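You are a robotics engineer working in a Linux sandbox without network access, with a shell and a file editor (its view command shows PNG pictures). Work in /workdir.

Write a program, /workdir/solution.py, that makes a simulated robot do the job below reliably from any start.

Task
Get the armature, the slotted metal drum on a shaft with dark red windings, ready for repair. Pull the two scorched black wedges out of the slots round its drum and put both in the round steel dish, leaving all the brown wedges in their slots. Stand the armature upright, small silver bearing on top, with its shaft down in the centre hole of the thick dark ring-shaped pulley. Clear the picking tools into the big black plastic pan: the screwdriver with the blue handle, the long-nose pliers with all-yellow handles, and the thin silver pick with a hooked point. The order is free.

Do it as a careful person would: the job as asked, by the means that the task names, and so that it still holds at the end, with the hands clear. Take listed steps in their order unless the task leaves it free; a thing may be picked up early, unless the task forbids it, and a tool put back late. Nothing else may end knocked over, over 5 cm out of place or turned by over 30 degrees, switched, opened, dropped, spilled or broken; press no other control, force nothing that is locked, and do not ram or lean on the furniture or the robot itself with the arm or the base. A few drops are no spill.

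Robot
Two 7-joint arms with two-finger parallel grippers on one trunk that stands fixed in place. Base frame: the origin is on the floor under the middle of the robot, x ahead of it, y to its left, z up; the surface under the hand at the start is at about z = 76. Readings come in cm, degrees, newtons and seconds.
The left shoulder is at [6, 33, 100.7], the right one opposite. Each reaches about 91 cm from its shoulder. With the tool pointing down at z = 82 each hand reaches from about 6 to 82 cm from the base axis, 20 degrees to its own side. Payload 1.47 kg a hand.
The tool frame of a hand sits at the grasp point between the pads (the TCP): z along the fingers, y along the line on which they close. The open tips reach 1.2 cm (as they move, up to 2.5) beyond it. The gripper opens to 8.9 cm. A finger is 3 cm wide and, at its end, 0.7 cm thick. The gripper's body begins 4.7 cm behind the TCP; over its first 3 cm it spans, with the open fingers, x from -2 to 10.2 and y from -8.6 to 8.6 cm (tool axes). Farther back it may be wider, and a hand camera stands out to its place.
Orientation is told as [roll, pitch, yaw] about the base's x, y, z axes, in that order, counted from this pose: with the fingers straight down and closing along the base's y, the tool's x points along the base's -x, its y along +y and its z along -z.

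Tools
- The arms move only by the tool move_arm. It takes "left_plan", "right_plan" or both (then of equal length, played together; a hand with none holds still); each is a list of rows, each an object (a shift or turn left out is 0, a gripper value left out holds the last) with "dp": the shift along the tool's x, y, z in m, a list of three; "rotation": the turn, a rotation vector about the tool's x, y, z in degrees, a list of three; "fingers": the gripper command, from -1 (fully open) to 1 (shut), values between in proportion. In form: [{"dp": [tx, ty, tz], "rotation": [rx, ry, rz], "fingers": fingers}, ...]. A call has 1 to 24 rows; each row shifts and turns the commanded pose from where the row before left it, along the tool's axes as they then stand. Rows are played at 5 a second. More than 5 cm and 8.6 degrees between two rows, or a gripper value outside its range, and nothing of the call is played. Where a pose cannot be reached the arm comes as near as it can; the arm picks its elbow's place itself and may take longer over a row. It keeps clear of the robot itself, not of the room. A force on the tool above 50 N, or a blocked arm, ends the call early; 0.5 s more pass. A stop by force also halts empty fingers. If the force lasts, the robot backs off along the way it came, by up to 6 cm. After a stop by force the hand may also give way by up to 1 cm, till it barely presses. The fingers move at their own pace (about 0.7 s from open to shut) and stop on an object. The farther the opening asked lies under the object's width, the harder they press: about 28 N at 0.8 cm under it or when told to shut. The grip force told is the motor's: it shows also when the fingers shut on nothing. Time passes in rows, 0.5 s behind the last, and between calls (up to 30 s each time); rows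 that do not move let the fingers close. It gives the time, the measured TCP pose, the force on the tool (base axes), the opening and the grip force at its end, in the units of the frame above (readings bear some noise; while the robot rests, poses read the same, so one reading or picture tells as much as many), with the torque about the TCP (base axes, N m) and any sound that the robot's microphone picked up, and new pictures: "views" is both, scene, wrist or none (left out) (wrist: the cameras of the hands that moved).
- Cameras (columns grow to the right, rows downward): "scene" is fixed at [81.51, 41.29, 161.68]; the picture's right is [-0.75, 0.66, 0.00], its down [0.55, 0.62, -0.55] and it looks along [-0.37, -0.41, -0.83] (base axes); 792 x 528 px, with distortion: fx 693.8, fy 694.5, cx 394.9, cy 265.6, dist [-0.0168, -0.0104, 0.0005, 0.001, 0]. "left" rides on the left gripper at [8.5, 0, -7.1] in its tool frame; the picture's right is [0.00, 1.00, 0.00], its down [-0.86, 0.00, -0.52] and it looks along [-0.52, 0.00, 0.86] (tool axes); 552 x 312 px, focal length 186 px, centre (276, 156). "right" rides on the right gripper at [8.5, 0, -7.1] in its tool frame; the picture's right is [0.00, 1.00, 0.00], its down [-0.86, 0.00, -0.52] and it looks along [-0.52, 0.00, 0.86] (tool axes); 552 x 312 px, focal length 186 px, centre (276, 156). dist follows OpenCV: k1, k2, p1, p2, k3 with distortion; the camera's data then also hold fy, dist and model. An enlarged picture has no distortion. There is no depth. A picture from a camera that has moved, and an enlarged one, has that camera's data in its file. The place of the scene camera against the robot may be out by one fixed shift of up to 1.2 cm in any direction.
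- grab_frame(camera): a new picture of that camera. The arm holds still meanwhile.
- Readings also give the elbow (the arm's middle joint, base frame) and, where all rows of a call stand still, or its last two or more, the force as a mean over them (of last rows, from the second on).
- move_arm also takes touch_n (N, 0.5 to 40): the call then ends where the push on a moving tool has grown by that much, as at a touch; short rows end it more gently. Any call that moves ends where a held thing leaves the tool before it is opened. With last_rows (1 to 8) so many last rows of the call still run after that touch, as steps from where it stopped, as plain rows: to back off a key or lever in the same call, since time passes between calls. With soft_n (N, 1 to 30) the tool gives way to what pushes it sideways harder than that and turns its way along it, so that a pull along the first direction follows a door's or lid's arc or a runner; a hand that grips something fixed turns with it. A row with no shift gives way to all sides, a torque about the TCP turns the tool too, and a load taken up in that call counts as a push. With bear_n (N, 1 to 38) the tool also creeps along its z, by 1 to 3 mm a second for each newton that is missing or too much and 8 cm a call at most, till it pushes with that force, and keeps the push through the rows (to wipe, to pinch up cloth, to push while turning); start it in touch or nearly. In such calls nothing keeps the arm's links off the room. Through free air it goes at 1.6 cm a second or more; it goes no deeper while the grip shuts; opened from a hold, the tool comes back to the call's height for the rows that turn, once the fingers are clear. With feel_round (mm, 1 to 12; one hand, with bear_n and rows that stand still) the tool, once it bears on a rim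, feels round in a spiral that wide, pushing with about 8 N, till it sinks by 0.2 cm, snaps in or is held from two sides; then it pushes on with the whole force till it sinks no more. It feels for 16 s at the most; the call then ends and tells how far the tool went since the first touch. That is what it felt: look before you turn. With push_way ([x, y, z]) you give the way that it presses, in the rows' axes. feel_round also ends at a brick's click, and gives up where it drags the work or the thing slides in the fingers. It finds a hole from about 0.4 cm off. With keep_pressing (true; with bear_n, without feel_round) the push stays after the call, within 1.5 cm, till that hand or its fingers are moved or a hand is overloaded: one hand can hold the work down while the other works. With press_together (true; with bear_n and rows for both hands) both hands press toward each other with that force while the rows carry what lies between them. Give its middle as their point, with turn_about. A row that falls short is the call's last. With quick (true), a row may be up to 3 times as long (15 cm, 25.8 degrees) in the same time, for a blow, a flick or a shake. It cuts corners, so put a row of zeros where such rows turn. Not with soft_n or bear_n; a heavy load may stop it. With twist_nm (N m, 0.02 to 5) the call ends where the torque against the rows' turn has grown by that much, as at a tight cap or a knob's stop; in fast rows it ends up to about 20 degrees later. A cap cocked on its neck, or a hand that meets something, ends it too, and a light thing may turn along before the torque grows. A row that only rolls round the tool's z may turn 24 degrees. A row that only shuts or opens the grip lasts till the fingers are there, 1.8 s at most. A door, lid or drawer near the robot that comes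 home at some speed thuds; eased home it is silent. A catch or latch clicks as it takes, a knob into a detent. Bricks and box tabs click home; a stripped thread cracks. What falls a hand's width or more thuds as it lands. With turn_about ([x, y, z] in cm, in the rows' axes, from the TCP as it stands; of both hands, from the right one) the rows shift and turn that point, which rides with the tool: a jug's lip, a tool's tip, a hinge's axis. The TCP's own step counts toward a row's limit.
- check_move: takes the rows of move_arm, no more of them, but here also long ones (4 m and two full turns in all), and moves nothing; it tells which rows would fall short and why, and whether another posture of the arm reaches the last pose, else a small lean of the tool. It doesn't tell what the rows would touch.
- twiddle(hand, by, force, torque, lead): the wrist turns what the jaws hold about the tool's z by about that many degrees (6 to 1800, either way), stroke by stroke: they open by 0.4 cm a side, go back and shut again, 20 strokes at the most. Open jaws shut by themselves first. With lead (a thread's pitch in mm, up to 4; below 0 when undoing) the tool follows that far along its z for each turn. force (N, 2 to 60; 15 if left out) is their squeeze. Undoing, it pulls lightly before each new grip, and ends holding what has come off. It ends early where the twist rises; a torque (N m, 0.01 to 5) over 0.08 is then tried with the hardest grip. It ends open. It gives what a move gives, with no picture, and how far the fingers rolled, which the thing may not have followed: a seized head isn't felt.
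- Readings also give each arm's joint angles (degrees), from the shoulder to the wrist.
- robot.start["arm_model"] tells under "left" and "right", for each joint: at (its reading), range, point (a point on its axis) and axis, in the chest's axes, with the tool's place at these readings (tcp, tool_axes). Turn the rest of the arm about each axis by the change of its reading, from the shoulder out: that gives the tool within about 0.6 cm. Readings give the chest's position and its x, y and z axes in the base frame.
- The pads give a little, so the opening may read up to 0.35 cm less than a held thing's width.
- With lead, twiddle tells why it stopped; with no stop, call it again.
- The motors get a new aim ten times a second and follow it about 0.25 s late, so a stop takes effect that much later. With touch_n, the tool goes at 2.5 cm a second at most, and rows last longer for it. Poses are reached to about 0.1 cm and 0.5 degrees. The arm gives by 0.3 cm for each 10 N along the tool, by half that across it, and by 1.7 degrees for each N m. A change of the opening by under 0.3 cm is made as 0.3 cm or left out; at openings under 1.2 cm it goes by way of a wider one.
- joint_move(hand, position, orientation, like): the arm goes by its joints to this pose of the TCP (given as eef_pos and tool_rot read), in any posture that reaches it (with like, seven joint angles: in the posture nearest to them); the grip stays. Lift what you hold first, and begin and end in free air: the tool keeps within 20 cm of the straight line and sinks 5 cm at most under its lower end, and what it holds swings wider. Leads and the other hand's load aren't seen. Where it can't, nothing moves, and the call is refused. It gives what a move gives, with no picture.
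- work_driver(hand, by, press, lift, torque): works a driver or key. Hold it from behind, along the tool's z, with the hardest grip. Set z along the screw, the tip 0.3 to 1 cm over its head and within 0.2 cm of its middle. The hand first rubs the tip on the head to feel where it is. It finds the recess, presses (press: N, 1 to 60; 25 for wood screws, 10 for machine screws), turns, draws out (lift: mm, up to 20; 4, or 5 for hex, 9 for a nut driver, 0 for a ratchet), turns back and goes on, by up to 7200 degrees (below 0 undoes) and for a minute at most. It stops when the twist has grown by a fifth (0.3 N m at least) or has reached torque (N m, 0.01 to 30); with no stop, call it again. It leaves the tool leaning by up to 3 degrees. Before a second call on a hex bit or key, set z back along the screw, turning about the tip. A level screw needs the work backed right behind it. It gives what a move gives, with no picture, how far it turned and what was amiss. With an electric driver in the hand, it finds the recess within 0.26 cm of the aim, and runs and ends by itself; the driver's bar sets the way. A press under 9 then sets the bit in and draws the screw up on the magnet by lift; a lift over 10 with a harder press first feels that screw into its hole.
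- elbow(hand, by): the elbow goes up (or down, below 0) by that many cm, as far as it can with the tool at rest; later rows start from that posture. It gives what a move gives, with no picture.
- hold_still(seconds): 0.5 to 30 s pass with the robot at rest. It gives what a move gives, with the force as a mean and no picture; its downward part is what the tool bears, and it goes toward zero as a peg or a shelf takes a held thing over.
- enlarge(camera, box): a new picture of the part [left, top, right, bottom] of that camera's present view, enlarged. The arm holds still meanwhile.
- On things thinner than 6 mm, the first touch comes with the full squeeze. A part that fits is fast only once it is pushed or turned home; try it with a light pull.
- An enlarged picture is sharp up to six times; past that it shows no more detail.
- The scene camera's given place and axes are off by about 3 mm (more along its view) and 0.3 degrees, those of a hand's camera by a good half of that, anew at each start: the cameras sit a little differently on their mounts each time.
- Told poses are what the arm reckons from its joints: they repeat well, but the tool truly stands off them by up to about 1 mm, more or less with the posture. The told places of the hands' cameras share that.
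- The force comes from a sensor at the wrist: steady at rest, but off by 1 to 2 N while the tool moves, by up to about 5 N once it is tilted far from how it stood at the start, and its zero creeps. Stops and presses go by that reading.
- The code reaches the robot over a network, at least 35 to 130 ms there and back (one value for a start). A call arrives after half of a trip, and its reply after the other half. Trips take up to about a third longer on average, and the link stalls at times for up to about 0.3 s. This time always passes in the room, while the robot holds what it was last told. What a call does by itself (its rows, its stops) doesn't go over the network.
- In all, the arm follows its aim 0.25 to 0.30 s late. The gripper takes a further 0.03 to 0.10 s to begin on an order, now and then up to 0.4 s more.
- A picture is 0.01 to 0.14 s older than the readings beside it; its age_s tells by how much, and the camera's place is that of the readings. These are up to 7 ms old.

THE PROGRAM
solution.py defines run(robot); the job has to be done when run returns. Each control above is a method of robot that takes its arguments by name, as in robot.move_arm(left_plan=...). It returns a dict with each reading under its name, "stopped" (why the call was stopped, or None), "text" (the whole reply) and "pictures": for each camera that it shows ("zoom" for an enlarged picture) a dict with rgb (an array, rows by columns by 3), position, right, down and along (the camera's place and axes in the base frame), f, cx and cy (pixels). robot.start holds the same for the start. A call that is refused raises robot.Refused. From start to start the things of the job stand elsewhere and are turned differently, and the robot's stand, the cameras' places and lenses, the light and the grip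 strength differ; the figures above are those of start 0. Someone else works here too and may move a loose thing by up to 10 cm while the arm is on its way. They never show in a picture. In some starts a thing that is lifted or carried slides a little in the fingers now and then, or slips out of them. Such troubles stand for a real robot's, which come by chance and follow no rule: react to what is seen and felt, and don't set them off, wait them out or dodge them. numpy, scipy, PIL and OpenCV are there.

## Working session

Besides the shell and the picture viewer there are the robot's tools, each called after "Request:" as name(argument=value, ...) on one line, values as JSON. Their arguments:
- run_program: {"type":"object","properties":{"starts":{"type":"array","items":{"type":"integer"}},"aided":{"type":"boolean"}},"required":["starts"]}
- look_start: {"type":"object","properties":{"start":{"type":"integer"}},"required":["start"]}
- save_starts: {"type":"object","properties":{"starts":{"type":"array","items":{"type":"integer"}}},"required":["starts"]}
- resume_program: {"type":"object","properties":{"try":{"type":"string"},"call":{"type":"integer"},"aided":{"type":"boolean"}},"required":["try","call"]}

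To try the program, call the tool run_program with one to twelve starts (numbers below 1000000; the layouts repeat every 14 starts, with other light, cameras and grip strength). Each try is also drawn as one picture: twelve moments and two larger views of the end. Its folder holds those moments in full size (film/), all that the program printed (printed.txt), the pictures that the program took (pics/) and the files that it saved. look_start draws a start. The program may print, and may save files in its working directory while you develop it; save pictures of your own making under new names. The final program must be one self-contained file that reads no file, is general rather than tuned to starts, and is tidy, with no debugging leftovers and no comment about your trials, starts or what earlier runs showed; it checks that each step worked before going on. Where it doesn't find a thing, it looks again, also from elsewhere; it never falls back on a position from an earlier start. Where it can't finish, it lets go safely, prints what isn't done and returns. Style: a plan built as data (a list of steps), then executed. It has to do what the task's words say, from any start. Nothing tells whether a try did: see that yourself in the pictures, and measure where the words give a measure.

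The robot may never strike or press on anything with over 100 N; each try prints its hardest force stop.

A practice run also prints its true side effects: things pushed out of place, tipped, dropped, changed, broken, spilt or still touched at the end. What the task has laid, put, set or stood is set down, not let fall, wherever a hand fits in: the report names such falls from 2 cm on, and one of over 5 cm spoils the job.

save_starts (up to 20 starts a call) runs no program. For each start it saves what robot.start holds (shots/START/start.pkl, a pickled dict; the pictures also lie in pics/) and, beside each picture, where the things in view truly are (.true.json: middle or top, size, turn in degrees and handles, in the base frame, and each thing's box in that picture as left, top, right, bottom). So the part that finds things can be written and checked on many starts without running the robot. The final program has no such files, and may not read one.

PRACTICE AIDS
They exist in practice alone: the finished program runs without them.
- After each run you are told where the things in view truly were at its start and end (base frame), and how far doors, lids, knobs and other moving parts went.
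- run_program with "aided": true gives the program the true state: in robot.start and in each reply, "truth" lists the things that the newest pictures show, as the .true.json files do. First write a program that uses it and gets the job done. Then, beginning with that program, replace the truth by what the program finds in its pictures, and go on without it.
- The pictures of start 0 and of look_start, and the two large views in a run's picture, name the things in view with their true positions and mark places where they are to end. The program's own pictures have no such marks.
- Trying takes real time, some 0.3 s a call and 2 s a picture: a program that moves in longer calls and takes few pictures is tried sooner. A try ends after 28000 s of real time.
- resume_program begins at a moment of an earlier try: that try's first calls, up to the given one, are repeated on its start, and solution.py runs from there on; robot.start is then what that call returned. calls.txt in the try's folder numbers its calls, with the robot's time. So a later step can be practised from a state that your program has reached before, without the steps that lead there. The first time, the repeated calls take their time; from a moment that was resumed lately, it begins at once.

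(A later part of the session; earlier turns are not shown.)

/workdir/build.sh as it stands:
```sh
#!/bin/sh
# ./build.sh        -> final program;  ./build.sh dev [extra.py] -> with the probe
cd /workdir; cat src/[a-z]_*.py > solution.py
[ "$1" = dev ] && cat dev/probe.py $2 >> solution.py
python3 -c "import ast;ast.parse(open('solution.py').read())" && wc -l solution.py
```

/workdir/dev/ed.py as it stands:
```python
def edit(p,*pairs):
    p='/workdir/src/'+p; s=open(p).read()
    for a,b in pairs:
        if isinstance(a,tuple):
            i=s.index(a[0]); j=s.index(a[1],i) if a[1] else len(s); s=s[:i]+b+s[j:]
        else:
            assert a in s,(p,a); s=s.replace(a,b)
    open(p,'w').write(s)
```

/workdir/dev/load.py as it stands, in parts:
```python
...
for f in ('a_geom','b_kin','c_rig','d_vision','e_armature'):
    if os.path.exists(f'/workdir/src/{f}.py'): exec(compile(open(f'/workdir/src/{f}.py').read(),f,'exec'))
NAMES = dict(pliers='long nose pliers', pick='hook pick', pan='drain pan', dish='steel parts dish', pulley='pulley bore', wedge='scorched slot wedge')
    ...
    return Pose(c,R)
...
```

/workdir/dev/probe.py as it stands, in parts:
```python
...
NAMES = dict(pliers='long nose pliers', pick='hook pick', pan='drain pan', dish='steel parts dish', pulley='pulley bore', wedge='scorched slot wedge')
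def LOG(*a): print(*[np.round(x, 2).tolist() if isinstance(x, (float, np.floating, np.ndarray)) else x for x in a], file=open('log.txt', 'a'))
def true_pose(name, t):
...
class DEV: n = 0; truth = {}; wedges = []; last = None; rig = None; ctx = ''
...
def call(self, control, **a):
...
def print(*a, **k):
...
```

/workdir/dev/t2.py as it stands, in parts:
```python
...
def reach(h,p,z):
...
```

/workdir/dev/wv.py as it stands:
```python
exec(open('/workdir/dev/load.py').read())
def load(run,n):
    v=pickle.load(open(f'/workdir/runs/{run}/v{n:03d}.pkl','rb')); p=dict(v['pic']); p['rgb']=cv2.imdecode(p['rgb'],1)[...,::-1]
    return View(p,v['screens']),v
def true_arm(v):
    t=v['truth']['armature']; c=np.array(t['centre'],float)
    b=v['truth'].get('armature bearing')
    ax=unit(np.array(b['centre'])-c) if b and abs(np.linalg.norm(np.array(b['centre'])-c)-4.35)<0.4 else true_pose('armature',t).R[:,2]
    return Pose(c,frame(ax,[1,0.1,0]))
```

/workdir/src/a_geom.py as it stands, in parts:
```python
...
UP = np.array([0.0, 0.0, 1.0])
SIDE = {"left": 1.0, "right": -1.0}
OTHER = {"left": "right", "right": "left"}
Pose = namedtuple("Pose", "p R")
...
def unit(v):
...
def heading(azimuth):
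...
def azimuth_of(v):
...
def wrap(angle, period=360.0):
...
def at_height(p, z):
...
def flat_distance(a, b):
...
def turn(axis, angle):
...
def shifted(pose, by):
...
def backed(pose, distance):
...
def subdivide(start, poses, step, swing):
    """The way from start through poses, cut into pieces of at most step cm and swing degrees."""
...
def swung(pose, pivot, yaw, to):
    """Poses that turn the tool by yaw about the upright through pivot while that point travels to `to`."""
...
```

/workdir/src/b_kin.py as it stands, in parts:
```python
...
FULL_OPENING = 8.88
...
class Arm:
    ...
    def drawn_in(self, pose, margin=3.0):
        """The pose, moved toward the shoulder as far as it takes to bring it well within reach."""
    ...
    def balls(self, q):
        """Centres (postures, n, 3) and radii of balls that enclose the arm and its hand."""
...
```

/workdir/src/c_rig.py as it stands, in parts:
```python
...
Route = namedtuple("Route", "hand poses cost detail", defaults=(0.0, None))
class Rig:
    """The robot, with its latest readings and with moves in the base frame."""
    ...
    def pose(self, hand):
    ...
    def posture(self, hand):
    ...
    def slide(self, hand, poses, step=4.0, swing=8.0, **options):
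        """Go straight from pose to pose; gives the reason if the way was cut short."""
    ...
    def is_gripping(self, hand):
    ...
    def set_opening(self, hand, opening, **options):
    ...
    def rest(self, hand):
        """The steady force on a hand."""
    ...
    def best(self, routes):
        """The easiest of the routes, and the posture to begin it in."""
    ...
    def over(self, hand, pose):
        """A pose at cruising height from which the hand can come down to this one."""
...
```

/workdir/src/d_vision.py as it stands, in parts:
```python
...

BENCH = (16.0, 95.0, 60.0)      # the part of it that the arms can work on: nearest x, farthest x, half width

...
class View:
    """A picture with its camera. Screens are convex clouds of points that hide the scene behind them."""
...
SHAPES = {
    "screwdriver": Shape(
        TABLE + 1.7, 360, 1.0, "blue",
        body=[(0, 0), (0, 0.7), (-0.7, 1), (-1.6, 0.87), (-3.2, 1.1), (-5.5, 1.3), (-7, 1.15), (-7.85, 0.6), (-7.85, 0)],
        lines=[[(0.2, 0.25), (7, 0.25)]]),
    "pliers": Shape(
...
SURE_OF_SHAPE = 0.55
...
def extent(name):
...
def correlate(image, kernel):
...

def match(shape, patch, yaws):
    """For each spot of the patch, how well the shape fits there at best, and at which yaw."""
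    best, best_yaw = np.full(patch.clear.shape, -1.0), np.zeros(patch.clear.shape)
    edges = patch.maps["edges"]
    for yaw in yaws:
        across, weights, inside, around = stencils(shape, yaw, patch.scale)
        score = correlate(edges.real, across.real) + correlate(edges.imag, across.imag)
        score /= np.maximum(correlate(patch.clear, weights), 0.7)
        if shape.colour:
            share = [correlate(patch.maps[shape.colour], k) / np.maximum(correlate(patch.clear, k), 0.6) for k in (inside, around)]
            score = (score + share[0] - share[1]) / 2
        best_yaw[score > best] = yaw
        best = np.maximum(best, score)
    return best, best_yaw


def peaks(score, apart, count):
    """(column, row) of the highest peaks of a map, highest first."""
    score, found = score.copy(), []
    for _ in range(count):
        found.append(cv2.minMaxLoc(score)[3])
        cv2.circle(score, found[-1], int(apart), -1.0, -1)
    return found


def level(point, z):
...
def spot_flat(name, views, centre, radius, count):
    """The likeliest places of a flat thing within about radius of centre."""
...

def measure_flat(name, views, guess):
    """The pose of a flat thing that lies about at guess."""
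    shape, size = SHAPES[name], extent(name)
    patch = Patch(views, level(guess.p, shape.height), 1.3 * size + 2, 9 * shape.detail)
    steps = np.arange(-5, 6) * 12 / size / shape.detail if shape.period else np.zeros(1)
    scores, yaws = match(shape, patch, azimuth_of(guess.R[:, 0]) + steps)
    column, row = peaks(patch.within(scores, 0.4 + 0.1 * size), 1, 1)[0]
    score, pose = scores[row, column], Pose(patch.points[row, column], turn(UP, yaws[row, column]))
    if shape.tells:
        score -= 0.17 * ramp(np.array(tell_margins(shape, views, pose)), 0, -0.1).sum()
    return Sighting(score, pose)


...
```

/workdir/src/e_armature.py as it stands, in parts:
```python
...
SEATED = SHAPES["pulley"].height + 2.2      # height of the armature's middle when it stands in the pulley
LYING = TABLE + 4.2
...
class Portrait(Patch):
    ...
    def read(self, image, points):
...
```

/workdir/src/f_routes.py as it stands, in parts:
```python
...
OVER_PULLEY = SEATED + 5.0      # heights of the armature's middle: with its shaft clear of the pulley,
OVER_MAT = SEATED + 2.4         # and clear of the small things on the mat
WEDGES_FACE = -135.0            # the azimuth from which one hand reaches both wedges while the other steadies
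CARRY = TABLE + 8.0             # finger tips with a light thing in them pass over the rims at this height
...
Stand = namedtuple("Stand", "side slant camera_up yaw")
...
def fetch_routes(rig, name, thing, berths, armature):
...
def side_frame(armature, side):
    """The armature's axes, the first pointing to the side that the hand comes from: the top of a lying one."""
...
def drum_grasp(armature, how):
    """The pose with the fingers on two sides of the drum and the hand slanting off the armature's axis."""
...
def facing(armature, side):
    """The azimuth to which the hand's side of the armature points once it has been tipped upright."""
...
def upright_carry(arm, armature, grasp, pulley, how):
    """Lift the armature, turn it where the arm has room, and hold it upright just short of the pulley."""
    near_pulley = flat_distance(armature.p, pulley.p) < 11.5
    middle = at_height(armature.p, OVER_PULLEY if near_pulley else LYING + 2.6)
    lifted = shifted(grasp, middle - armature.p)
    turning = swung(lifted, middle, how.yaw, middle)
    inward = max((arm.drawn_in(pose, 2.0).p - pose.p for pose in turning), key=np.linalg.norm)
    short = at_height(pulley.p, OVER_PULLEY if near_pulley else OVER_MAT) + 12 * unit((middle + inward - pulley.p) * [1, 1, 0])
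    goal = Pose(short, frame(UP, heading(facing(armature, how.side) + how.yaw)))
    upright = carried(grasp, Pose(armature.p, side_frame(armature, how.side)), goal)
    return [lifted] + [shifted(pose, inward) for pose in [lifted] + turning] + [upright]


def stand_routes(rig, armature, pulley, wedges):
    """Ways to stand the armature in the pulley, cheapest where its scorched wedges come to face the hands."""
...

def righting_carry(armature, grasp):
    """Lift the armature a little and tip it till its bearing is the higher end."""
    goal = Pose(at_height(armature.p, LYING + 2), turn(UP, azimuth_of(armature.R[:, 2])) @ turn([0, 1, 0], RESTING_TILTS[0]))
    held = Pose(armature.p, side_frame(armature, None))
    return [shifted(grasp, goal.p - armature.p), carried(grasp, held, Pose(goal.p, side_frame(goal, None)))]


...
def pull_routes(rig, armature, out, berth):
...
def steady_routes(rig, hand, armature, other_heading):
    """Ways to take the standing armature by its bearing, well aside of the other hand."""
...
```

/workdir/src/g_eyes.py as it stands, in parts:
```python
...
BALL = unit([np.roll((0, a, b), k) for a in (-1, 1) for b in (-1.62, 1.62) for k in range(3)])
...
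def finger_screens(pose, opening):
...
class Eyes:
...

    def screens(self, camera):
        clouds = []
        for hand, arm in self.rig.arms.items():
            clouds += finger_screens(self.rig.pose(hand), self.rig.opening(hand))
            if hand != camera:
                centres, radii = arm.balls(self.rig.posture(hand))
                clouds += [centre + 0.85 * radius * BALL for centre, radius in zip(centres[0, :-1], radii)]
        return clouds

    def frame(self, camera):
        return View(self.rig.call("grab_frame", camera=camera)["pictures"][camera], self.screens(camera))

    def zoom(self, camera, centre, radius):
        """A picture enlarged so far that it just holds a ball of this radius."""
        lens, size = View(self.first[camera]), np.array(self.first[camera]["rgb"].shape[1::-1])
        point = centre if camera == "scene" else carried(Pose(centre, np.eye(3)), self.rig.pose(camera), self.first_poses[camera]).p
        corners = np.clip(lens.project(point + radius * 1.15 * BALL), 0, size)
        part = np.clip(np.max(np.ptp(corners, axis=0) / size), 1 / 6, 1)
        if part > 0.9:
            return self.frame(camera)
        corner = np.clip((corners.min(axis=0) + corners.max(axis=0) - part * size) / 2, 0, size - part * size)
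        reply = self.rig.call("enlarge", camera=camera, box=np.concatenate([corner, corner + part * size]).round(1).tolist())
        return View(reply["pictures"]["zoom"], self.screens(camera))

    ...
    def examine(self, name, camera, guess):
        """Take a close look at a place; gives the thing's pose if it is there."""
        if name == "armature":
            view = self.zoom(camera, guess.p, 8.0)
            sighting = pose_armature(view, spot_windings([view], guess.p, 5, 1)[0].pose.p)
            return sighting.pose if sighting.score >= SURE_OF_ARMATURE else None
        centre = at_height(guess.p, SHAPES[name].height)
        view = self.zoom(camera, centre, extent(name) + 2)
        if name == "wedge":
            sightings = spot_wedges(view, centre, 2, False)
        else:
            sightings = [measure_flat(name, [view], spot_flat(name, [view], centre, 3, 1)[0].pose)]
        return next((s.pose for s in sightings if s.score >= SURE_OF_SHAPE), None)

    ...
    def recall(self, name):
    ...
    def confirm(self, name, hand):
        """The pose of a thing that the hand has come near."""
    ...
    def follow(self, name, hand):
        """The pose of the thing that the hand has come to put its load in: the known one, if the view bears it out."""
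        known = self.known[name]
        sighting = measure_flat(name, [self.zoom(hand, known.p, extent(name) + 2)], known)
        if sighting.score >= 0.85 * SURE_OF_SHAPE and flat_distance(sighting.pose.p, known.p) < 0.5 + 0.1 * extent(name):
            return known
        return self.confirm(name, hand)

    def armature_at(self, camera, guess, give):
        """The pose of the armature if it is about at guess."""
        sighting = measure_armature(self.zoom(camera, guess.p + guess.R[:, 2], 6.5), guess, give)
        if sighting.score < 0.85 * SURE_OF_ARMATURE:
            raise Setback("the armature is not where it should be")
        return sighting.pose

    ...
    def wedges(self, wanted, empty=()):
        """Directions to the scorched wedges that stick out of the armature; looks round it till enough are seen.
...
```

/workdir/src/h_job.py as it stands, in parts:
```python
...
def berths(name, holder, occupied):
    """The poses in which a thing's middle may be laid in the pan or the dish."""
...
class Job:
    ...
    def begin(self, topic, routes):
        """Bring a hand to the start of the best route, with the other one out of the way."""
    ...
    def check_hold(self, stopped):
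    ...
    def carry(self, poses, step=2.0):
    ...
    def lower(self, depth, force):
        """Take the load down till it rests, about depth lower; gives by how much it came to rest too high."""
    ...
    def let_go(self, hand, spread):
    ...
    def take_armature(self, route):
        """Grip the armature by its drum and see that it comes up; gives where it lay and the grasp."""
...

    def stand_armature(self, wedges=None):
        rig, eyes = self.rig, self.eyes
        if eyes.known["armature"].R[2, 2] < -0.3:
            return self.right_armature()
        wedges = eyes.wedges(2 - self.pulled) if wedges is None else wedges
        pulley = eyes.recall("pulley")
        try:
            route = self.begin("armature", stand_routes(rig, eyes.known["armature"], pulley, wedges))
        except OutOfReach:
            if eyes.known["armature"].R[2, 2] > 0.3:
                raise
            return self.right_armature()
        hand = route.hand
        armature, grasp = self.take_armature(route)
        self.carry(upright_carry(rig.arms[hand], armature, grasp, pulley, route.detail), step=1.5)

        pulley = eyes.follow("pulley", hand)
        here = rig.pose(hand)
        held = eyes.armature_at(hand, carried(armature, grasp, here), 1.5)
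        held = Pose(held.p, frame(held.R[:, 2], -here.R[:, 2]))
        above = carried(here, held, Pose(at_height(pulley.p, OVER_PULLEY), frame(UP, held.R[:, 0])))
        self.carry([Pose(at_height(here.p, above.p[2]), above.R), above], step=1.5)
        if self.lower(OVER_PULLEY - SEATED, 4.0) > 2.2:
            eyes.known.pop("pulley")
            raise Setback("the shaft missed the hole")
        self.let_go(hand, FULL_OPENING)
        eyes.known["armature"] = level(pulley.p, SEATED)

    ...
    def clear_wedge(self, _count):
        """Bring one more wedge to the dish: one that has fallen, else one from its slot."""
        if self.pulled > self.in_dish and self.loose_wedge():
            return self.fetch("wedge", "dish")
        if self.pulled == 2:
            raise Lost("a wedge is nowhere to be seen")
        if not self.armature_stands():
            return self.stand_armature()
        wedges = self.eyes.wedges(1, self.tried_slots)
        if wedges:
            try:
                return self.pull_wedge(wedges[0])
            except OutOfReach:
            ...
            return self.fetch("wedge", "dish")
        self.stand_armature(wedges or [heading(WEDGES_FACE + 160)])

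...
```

View /tmp/a.png

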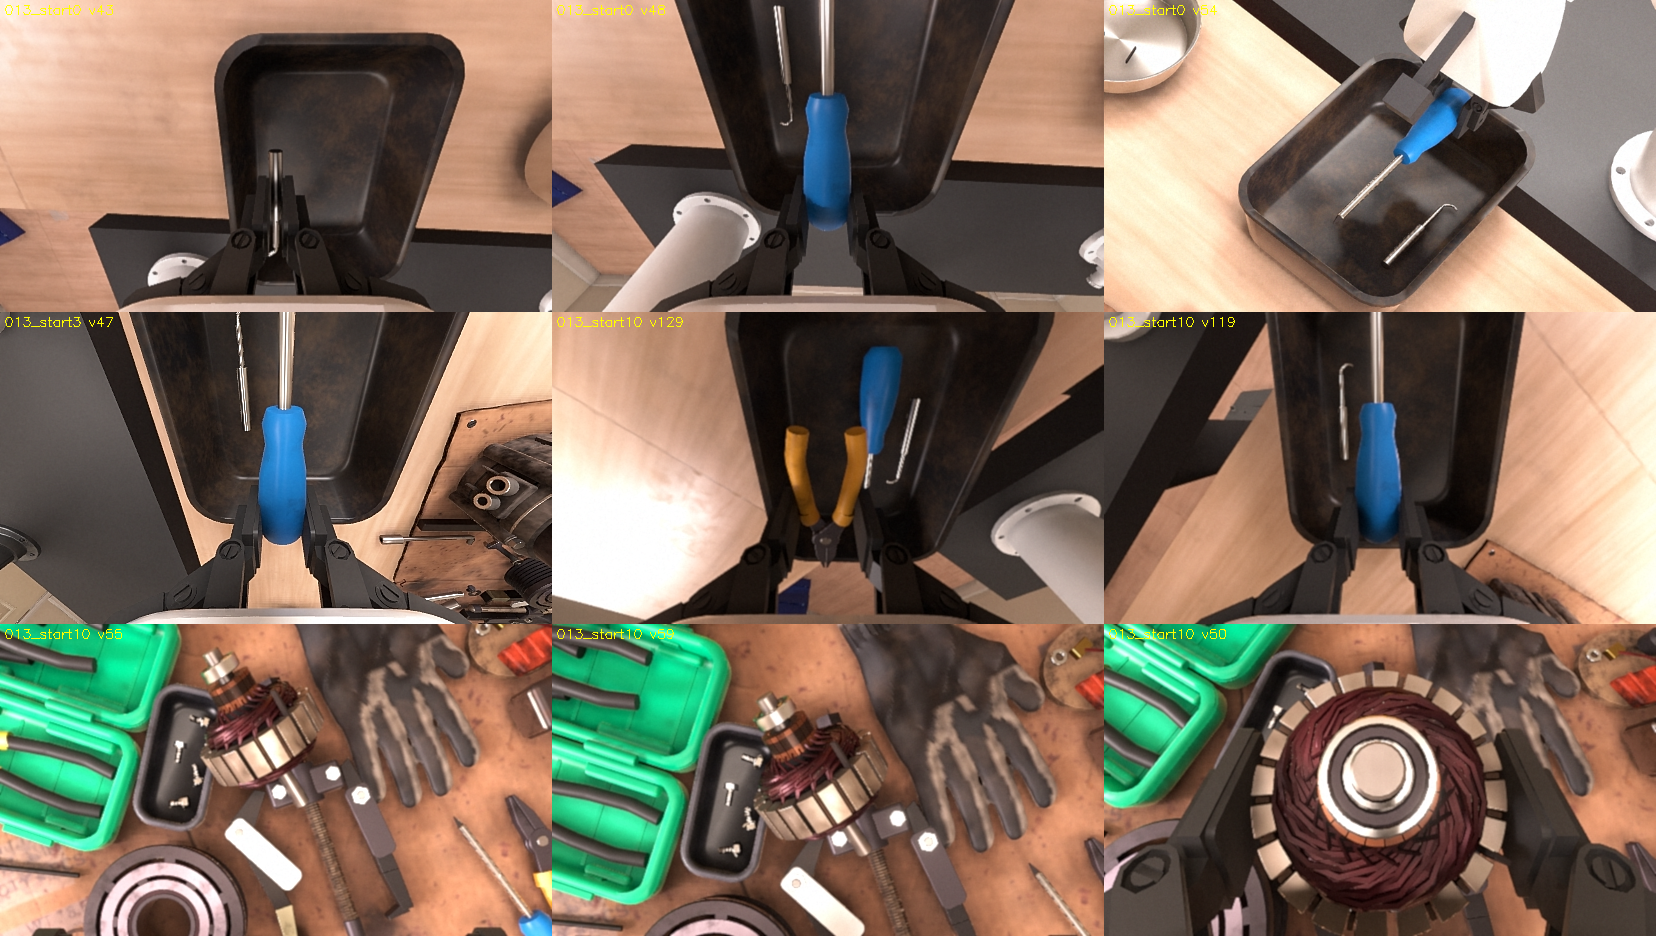

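```bash
cd /workdir; cat > /tmp/e.py <<'E'
import sys; sys.path.insert(0,'/workdir/dev')
from ed import edit
edit('d_vision.py',
("BENCH = (16.0, 95.0, 60.0)","BENCH = (20.0, 95.0, 60.0)"),
('''def match(shape, patch, yaws):
    """For each spot of the patch, how well the shape fits there at best, and at which yaw."""''',
'''def match(shape, patch, yaws, in_sight=0.7):
    """For each spot of the patch, how well the shape fits there at best, and at which yaw.

    A full score takes that much of the shape to be in sight."""'''),
("score /= np.maximum(correlate(patch.clear, weights), 0.7)","score /= np.maximum(correlate(patch.clear, weights), in_sight)"),
('''            share = [correlate(patch.maps[shape.colour], k) / np.maximum(correlate(patch.clear, k), 0.6) for k in (inside, around)]
''','''            share = [correlate(patch.maps[shape.colour], part) / np.maximum(correlate(patch.clear, part), in_sight - 0.1)
                     for part in (inside, around)]
'''),
("def measure_flat(name, views, guess):","def measure_flat(name, views, guess, in_sight=0.7):"),
("azimuth_of(guess.R[:, 0]) + steps)","azimuth_of(guess.R[:, 0]) + steps, in_sight)"),
)
E
python3 /tmp/e.py; cat > /tmp/t.py <<'E'
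exec(open('/workdir/dev/wv.py').read())
for run in sorted(glob.glob('/workdir/runs/01[1-3]_*')):
    for f in sorted(glob.glob(run+'/v*.pkl')):
        v=pickle.load(open(f,'rb'))
        c=' '.join(v['ctx'])
        if not (v['ctx'][0].startswith('follow') or v['ctx'][1].startswith('follow') or v['ctx'][2].startswith('follow')) or 'confirm' in c: continue
        name=[x.split(':')[1] for x in v['ctx'] if x.startswith('follow')][0]
        view,v=load(os.path.basename(run),int(f[-7:-4]))
        tp=true_pose(name,v['truth'][NAMES[name]]); tp=Pose(at_height(tp.p,SHAPES[name].height),tp.R)
        s=[measure_flat(name,[view],tp,k) for k in (.7,.4)]
        bad=[]
        for d in (3,6):
            b=[]
            for a in range(0,360,90):
                g=shifted(tp,d*tp.R@heading(a)); r=measure_flat(name,[view],g,.4)
                b.append(r.score if flat_distance(r.pose.p,g.p)<0.5+.1*extent(name) else 0)
            bad.append(max(b))
        print(os.path.basename(run),f[-8:-4],name,'%.2f %.2f d%.1f'%(s[0].score,s[1].score,flat_distance(s[1].pose.p,tp.p)),'bad %.2f %.2f'%tuple(bad))
E
python3 /tmp/t.py
```

```text
013_start0 v014 pulley 0.85 0.85 d0.4 bad 0.24 0.03
013_start0 v027 dish 0.72 0.72 d0.3 bad 0.35 0.12
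013_start0 v037 dish 0.78 0.79 d0.0 bad 0.38 0.16
013_start0 v043 pan 0.78 0.90 d0.2 bad 0.74 0.74
013_start0 v048 pan 0.46 0.62 d0.9 bad 0.60 0.55
013_start0 v055 pan 0.49 0.66 d0.2 bad 0.63 0.58
013_start0 v060 pan 0.71 0.72 d0.2 bad 0.66 0.70
013_start10 v017 pulley 0.85 0.85 d0.1 bad 0.26 0.10
013_start10 v030 dish 0.84 0.84 d0.2 bad 0.37 0.15
013_start10 v037 pulley 0.00 0.00 d0.9 bad 0.06 0.07
013_start10 v047 pulley 0.04 0.06 d0.3 bad 0.17 0.07
013_start10 v114 pan 0.75 0.82 d0.5 bad 0.83 0.80
013_start10 v119 pan 0.61 0.81 d0.5 bad 0.77 0.71
013_start10 v129 pan 0.53 0.64 d0.7 bad 0.55 0.57
013_start3 v013 pulley 0.85 0.85 d0.5 bad 0.24 0.03
013_start3 v026 dish 0.85 0.85 d0.4 bad 0.35 0.14
013_start3 v036 dish 0.81 0.83 d0.4 bad 0.39 0.12
013_start3 v042 pan 0.58 0.79 d0.5 bad 0.75 0.65
013_start3 v047 pan 0.47 0.69 d0.8 bad 0.68 0.63
013_start3 v052 pan 0.68 0.70 d0.9 bad 0.59 0.65
```

```bash
cd /workdir; cat > /tmp/t.py <<'E'
exec(open('/workdir/dev/wv.py').read())
for run in sorted(glob.glob('/workdir/runs/01[1-3]_*')):
    for f in sorted(glob.glob(run+'/v*.pkl')):
        v=pickle.load(open(f,'rb'))
        c=' '.join(v['ctx'])
        if 'lay_in' not in c or 'confirm' in c or 'watch' in c: continue
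        name='pan' if any(k in c for k in ('pick','pliers','screwdriver')) else 'dish'
        if name!='pan': continue
        view,v=load(os.path.basename(run),int(f[-7:-4]))
        tp=true_pose(name,v['truth'][NAMES[name]]); tp=Pose(at_height(tp.p,SHAPES[name].height),tp.R)
        b=spot_flat(name,[view],tp.p,12,2); r=[measure_flat(name,[view],x.pose) for x in b]
        s=measure_flat(name,[view],tp)
        bad=[]
        for d in (3,6):
            b=[]
            for a in range(0,360,90):
                g=shifted(tp,d*tp.R@heading(a)); q=measure_flat(name,[view],g)
                b.append(q.score if flat_distance(q.pose.p,tp.p)>2 else 0)
            bad.append(max(b))
        print(os.path.basename(run),f[-8:-4],name,'local %.2f'%s.score,'global',*['%.2f d%.1f'%(x.score,flat_distance(x.pose.p,tp.p)) for x in r],'bad %.2f %.2f'%tuple(bad))
E
python3 /tmp/t.py
```

```text
013_start0 v043 pan local 0.78 global 0.77 d0.2 0.59 d6.0 bad 0.00 0.59
013_start0 v048 pan local 0.46 global 0.46 d0.9 0.44 d5.6 bad 0.00 0.44
013_start0 v055 pan local 0.49 global 0.48 d0.2 0.45 d5.6 bad 0.00 0.46
013_start0 v060 pan local 0.71 global 0.71 d0.3 0.54 d6.9 bad 0.56 0.55
013_start10 v114 pan local 0.75 global 0.74 d0.2 0.62 d5.5 bad 0.00 0.64
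013_start10 v119 pan local 0.61 global 0.62 d0.5 0.28 d11.2 bad 0.59 0.57
013_start10 v129 pan local 0.53 global 0.41 d3.0 0.38 d11.8 bad 0.42 0.44
013_start3 v042 pan local 0.58 global 0.58 d0.4 0.37 d11.3 bad 0.19 0.46
013_start3 v047 pan local 0.47 global 0.47 d0.7 0.48 d5.8 bad 0.48 0.47
013_start3 v052 pan local 0.68 global 0.68 d1.0 0.36 d6.9 bad 0.00 0.51
```

```bash
cd /workdir; cat > /tmp/e.py <<'E'
import sys; sys.path.insert(0,'/workdir/dev')
from ed import edit
edit('d_vision.py',
('''def match(shape, patch, yaws, in_sight=0.7):
    """For each spot of the patch, how well the shape fits there at best, and at which yaw.

    A full score takes that much of the shape to be in sight."""''','''def match(shape, patch, yaws):
    """For each spot of the patch, how well the shape fits there at best, and at which yaw."""'''),
("weights), in_sight)","weights), 0.7)"),
("in_sight - 0.1)","0.6)"),
("def measure_flat(name, views, guess, in_sight=0.7):","def measure_flat(name, views, guess):"),
("azimuth_of(guess.R[:, 0]) + steps, in_sight)","azimuth_of(guess.R[:, 0]) + steps)"),
)
edit('g_eyes.py',
(("    def screens(self, camera):","    def frame(self"),'''    def screens(self, camera, subject=None):
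        """What hides the scene from a camera: the fingers, the arms, and a load unless the picture is of that."""
        clouds = []
        for hand, arm in self.rig.arms.items():
            pose, opening = self.rig.pose(hand), self.rig.opening(hand)
            clouds += finger_screens(pose, opening)
            if self.rig.is_gripping(hand) and (subject is None or np.linalg.norm(subject - pose.p) > 6):
                clouds.append(pose.p + 0.7 * opening * BALL)
            if hand != camera:
                centres, radii = arm.balls(self.rig.posture(hand))
                clouds += [centre + 0.85 * radius * BALL for centre, radius in zip(centres[0, :-1], radii)]
        return clouds

'''),
('''    def frame(self, camera):
        return View(self.rig.call("grab_frame", camera=camera)["pictures"][camera], self.screens(camera))
''','''    def frame(self, camera, subject=None):
        return View(self.rig.call("grab_frame", camera=camera)["pictures"][camera], self.screens(camera, subject))
'''),
('''            return self.frame(camera)
''','''            return self.frame(camera, centre)
'''),
('''View(reply["pictures"]["zoom"], self.screens(camera))''','''View(reply["pictures"]["zoom"], self.screens(camera, centre))'''),
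(('''        known = self.known[name]
        sighting = measure_flat''',"    def armature_at"),'''        known = self.known[name]
        view = self.zoom(hand, known.p, extent(name) + 2)
        there, rival = measure_flat(name, [view], known), spot_flat(name, [view], known.p, 11, 1)[0]
        if there.score >= max(0.75 * SURE_OF_SHAPE, rival.score - 0.07):
            if flat_distance(there.pose.p, known.p) < 0.5 + 0.1 * extent(name):
                return known
        return self.confirm(name, hand)

'''),
)
edit('f_routes.py',
(("    near_pulley = flat_distance","    goal = Pose(short"),'''    off = (armature.p - pulley.p) * [1, 1, 0]
    in_front = np.linalg.norm(off) > 11.5 and unit(off)[0] < -0.7
    middle = at_height(armature.p, LYING + 2.6 if in_front else OVER_PULLEY)
    lifted = shifted(grasp, middle - armature.p)
    turning = swung(lifted, middle, how.yaw, middle)
    inward = max((arm.drawn_in(pose, 2.0).p - pose.p for pose in turning), key=np.linalg.norm)
    short = (at_height(pulley.p, OVER_MAT) + 12 * unit(off + inward) if in_front
             else at_height(pulley.p, OVER_PULLEY) + 12 * heading(180))
'''),
('''def righting_carry(''','''def turning_carry(armature, grasp, yaw):
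    """Turn the armature about its axis, lifted off its seat but with the shaft in the hole."""
    return swung(shifted(grasp, 0.9 * UP), armature.p, yaw, armature.p)


def turning_routes(rig, armature, out):
    """Ways to turn the seated armature, cheapest where they bring the slot at `out` to face the hands."""
    wanted, routes = wrap(WEDGES_FACE - azimuth_of(out)), []
    for hand, side, slant, camera_up in itertools.product(SIDE, range(80, 281, 20), (45, 53, 37), (True, False)):
        for yaw in wanted * np.array([1, 0.75, 0.55, 0.35]):
            how = Stand(side, slant, camera_up, round(yaw))
            grasp = drum_grasp(armature, how)
            hover = backed(grasp, 7)
            poses = [rig.over(hand, hover), hover, grasp] + turning_carry(armature, grasp, yaw)
            cost = abs(wanted - yaw) / 5 + abs(slant - 45) / 5 + 6 * (not camera_up) + abs(side + yaw / 2 - 180) / 30
            routes.append(Route(hand, poses, cost, how))
    return routes


def righting_carry('''),
)
edit('h_job.py',
('''    def stand_armature(self, wedges=None):''','''    def turn_armature(self, out):
        """Turn the seated armature so that the slot at `out` faces the hands, or as far as one grip goes."""
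        route = self.begin("turning", turning_routes(self.rig, level(self.eyes.known["armature"].p, SEATED), out))
        self.carry(turning_carry(*self.take_armature(route), route.detail.yaw), step=1.5)
        self.lower(0.9, 4.0)
        self.let_go(route.hand, FULL_OPENING)

    def stand_armature(self):'''),
('''        wedges = eyes.wedges(2 - self.pulled) if wedges is None else wedges
        pulley = eyes.recall("pulley")
''','''        wedges, pulley = eyes.wedges(2 - self.pulled), eyes.recall("pulley")
'''),
("4.0) > 2.2:","4.0) > 1.2:"),
("self.stand_armature(wedges or [heading(WEDGES_FACE + 160)])","self.turn_armature(wedges[0] if wedges else heading(WEDGES_FACE + 150))"),
)
E
python3 /tmp/e.py
cat > dev/reach.py <<'E'
import sys,pickle,time
src=''.join(open(f'/workdir/src/{f}.py').read() for f in ('a_geom','b_kin','c_rig','d_vision','e_armature','f_routes','g_eyes','h_job'))
exec(src.replace("        return found\n\n    def clearance","        self.last_cost=lowest\n        return found\n\n    def clearance"))
class Fake: start=pickle.load(open('/workdir/shots/0/start.pkl','rb'))
rig=Rig(Fake)
def P(p,yaw,tilt=0): return Pose(np.array(p,float),turn(UP,yaw)@turn([0,1,0],tilt))
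def tryit(routes):
    t=time.time()
    try: r,q=rig.best(routes); return r,'%s%s c%.0f %.0fs'%(r.hand[0],tuple(r.detail or ()),rig.last_cost,time.time()-t)
    except OutOfReach: return None,'NONE %.0fs'%(time.time()-t)
E
cat > /tmp/t.py <<'E'
exec(open('/workdir/dev/reach.py').read())
for dx,dy in ((0,0),(5,5),(5,-10),(0,-10)):
    s=np.array([dx,dy,0]); st=P(np.array([75.2,8.1,SEATED])+s,0)
    print((dx,dy),*[str(a)+':'+tryit(turning_routes(rig,st,heading(WEDGES_FACE-a)))[1] for a in (-150,-55,55,100)])
    print('   pulls',*[str(a)+':'+tryit(pull_routes(rig,st,heading(WEDGES_FACE+a),np.array([40,-30,77.4])))[1][:13] for a in (-75,-55,-35,0,35,55,75)])
E
python3 /tmp/t.py
```

```text
(0, 0) -150:l(220, 37, True, -112) c12 0s -55:l(220, 45, True, -55) c2 0s 55:l(160, 45, True, 55) c1 0s 100:l(120, 37, True, 100) c4 0s
   pulls -75:r(45, 9) c10  -55:r(45, 0) c1 0 -35:r(45, 0) c1 0 0:r(45, 0) c0 0 35:r(45, 0) c0 0 55:NONE 0s 75:NONE 0s
(5, 5) -150:l(220, 37, True, -112) c12 0s -55:l(220, 45, True, -55) c2 0s 55:l(160, 45, True, 55) c2 0s 100:l(120, 37, True, 100) c3 0s
   pulls -75:l(45, 0) c13  -55:r(62, 0) c10  -35:r(45, 0) c1 0 0:r(45, 0) c1 0 35:r(62, -9) c16 55:NONE 0s 75:NONE 0s
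(5, -10) -150:r(240, 45, True, -82) c18 0s -55:r(220, 45, True, -55) c2 0s 55:r(160, 45, True, 55) c1 0s 100:r(160, 45, True, 75) c8 0s
   pulls -75:r(45, 0) c1 0 -55:r(45, 0) c1 0 -35:r(45, 0) c1 0 0:r(45, 0) c0 0 35:r(45, 0) c3 0 55:NONE 0s 75:NONE 0s
(0, -10) -150:r(260, 37, True, -112) c12 0s -55:r(200, 45, True, -55) c1 0s 55:r(160, 45, True, 55) c1 0s 100:r(140, 45, True, 100) c4 0s
   pulls -75:r(45, 0) c1 0 -55:r(45, 0) c1 0 -35:r(45, 0) c1 0 0:r(45, 0) c0 0 35:r(45, 0) c0 0 55:NONE 0s 75:NONE 0s
```

```bash
cd /workdir; sed -i 's/^WEDGES_FACE = -135.0 /WEDGES_FACE = -142.0 /' src/f_routes.py; cat >> dev/reach.py <<'E'
import glob,json
def start_truth(n):
    T={}
    for f in glob.glob(f'/workdir/shots/{n}/pics/*.true.json'):
        d=json.load(open(f)); d=d if isinstance(d,list) else d.get('things',d.get('truth'))
        for t in d: T.setdefault(t['name'],t)
    return T
E
cat > /tmp/t.py <<'E'
exec(open('/workdir/dev/reach.py').read())
for n in range(14):
    T=start_truth(n); 
    s=np.array(T['armature']['centre'])-[62.7,5.2,80.2] if 'armature' in T else np.array(T['pulley bore']['top'])-[75.2,8.1,76.8]
    s=np.round(s)*[1,1,0]
    d=T['steel parts dish']['centre']; pn=T['drain pan']
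    arm=P(np.array([62.7,5.2,80.2])+s,-132,53); pul=P(np.array([75.2,8.1,80.1])+s,0)
    F=side_frame(arm,None); wed=[F@heading(a) for a in (-18,36)]
    r,txt=tryit(stand_routes(rig,arm,pul,wed)); out_=[str(n),str(s[:2]),'dish',str(d[:2]),'pan',str(pn['centre'][:2]),txt[:-3]]
    st=Pose(at_height(pul.p,SEATED),np.eye(3))
    if r:
        end=facing(arm,None)+r.detail.yaw
        for a in (-18,36):
            out=heading(end+a); rp,txt=tryit(pull_routes(rig,st,out,at_height(d,77.4)))
            t2=tryit(steady_routes(rig,OTHER[rp.hand],st,azimuth_of(-out)))[1] if rp else ''
            out_+=['| w',str(round(azimuth_of(out))),txt[:-3],'hold',t2[3:-3]]
    print(*out_)
    pan=P([*pn['centre'][:2],76.4],pn['yaw'])
    print('     ',*[k[:4]+' '+tryit(fetch_routes(rig,k,P(np.array(p)+s,y),berths(k,pan,0),st))[1][:-3]+' |' for k,p,y in (('pick',[59.4,11.8,76.9],-32),('screwdriver',[67,-15.1,77.8],17),('pliers',[71.5,-17.9,77.1],14))])
E
python3 /tmp/t.py
```

```text
0 [0. 0.] dish [32.8, -11.6] pan [28.6, 16.3] l(None, 45, True, 161) c2 | w -169 r(45, 0) c1 hold  c1 | w -115 r(45, 0) c0 hold  c1
      pick r(0, 0, 10, 36) c3 | scre r(0, 0, 0, -13) c1 | plie r(0, 0, 0, -10) c1 |
1 [ 0. -5.] dish [31.1, -40.3] pan [30.7, -9.6] l(None, 45, True, 161) c2 | w -169 r(45, 0) c4 hold  c1 | w -115 r(45, 0) c4 hold  c1
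      pick r(0, 180, 0, 30) c1 | scre r(0, 0, 0, -19) c1 | plie r(0, 0, 0, -16) c1 |
2 [0. 0.] dish [35.9, -14.0] pan [31.1, 25.3] l(None, 45, True, 161) c2 | w -169 r(45, 0) c1 hold  c1 | w -115 r(45, 0) c0 hold  c1
      pick r(0, 0, 10, 84) c3 | scre r(0, 0, 0, 35) c1 | plie r(0, 0, 0, 38) c1 |
3 [  0. -10.] dish [34.4, -23.5] pan [33.3, 24.6] l(None, 45, True, 161) c2 | w -169 r(45, 0) c1 hold  c3 | w -115 r(45, 0) c0 hold  c1
      pick r(0, 180, 0, -57) c1 | scre r(0, 0, 0, 74) c2 | plie r(0, 0, 0, 77) c2 |
4 [0. 0.] dish [39.5, -8.4] pan [28.7, 25.3] l(None, 45, True, 161) c2 | w -169 r(45, 0) c1 hold  c1 | w -115 r(45, 0) c0 hold  c1
      pick r(0, 0, 10, 119) c3 | scre r(0, 0, 0, 70) c2 | plie r(0, 0, 0, 73) c2 |
5 [5. 0.] dish [45.3, -31.9] pan [34.1, -4.2] l(None, 45, True, 161) c2 | w -169 r(45, 0) c1 hold  c5 | w -115 r(45, 0) c0 hold  c1
      pick l(0, 0, 10, -43) c2 | scre r(0, 0, 0, 88) c2 | plie r(0, 0, 0, -89) c2 |
6 [0. 0.] dish [36.8, -12.0] pan [33.5, 12.3] l(None, 45, True, 161) c2 | w -169 r(45, 0) c1 hold  c1 | w -115 r(45, 0) c0 hold  c1
      pick l(0, 0, 10, -48) c2 | scre r(0, 0, 0, 83) c2 | plie r(0, 0, 0, 86) c2 |
7 [ 0. -5.] dish [38.5, -24.5] pan [30.8, 20.9] l(None, 45, True, 161) c2 | w -169 r(45, 0) c1 hold  c1 | w -115 r(45, 0) c0 hold  c1
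      pick r(0, 180, 0, 49) c1 | scre r(0, 0, 0, 0) c1 | plie r(0, 0, 0, 3) c1 |
8 [0. 0.] dish [33.1, -14.8] pan [27.7, 17.6] l(None, 45, True, 161) c2 | w -169 r(45, 0) c1 hold  c1 | w -115 r(45, 0) c0 hold  c1
      pick r(0, 0, 10, -52) c3 | scre r(0, 0, 0, 79) c2 | plie r(0, 0, 0, 82) c2 |
9 [0. 0.] dish [38.9, -19.1] pan [29.0, 33.1] l(None, 45, True, 161) c2 | w -169 r(45, 0) c1 hold  c1 | w -115 r(45, 0) c0 hold  c1
      pick r(0, 0, 18, 101) c7 | scre r(0, 0, 0, 52) c2 | plie r(0, 0, 10, 55) c4 |
10 [5. 5.] dish [43.1, -28.2] pan [36.2, 40.8] l(None, 45, True, 161) c2 | w -169 r(45, 0) c1 hold  c4 | w -115 r(45, 0) c1 hold  c1
      pick l(0, 0, 10, 162) c4 | scre l(0, 0, 18, 113) c8 | plie NONE |
11 [ 5. -5.] dish [40.1, -37.0] pan [35.0, -7.5] r(None, 45, True, 161) c3 | w -169 r(45, 0) c1 hold  c7 | w -115 r(45, 0) c0 hold  c1
      pick l(0, 0, 10, -28) c2 | scre r(0, 0, 0, -77) c2 | plie r(0, 0, 0, -74) c2 |
12 [ 0. -5.] dish [32.1, -38.9] pan [33.7, 6.3] l(None, 45, True, 161) c2 | w -169 r(45, 0) c3 hold  c1 | w -115 r(45, 0) c3 hold  c1
      pick r(0, 180, 0, -40) c1 | scre r(0, 0, 0, -89) c2 | plie r(0, 0, 0, -86) c2 |
13 [0. 0.] dish [42.2, -38.0] pan [33.1, 28.7] l(None, 45, True, 161) c2 | w -169 r(45, 0) c1 hold  c1 | w -115 r(45, 0) c0 hold  c1
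      pick r(0, 0, 10, 137) c4 | scre r(0, 0, 0, 88) c2 | plie r(0, 0, 10, 91) c3 |
```

```bash
cd /workdir; cat > dev/drops.py <<'E'

# ===== DEV: let things fall on purpose, to exercise the recovery
BUDGET = dict(armature=2, wedge=1, pick=1, screwdriver=1, pliers=1)
CHANCE = dict(armature=0.6, wedge=1.0, pick=0.5, screwdriver=0.5, pliers=0.5)
_carry = Job.carry
def carry(self, poses, step=2.0):
    if not hasattr(self, 'rng'): self.rng = np.random.default_rng(int(abs(self.rig.robot.start['pictures']['scene']['position'][0]) * 1000) + SEED)
    name, hand = self.load.name, self.load.hand
    pieces = subdivide(self.rig.pose(hand), poses, step, 6.0)
    if BUDGET[name] > 0 and len(pieces) > 6 and self.rng.random() < CHANCE[name]:
        BUDGET[name] -= 1; k = self.rng.integers(2, len(pieces))
        if not self.rig.slide(hand, pieces[:k], step=step + .1, swing=6.1):
            LOG('DROP', name, k, 'of', len(pieces), 'at', self.rig.pose(hand).p)
            self.rig.set_opening(hand, min(FULL_OPENING, self.rig.opening(hand) + 1.3)); self.rig.rest(hand)
        self.check_hold('left the tool')
    _carry(self, poses, step)
Job.carry = carry
SEED = 0
E
./build.sh dev dev/drops.py
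```

```text
1770 solution.py
```

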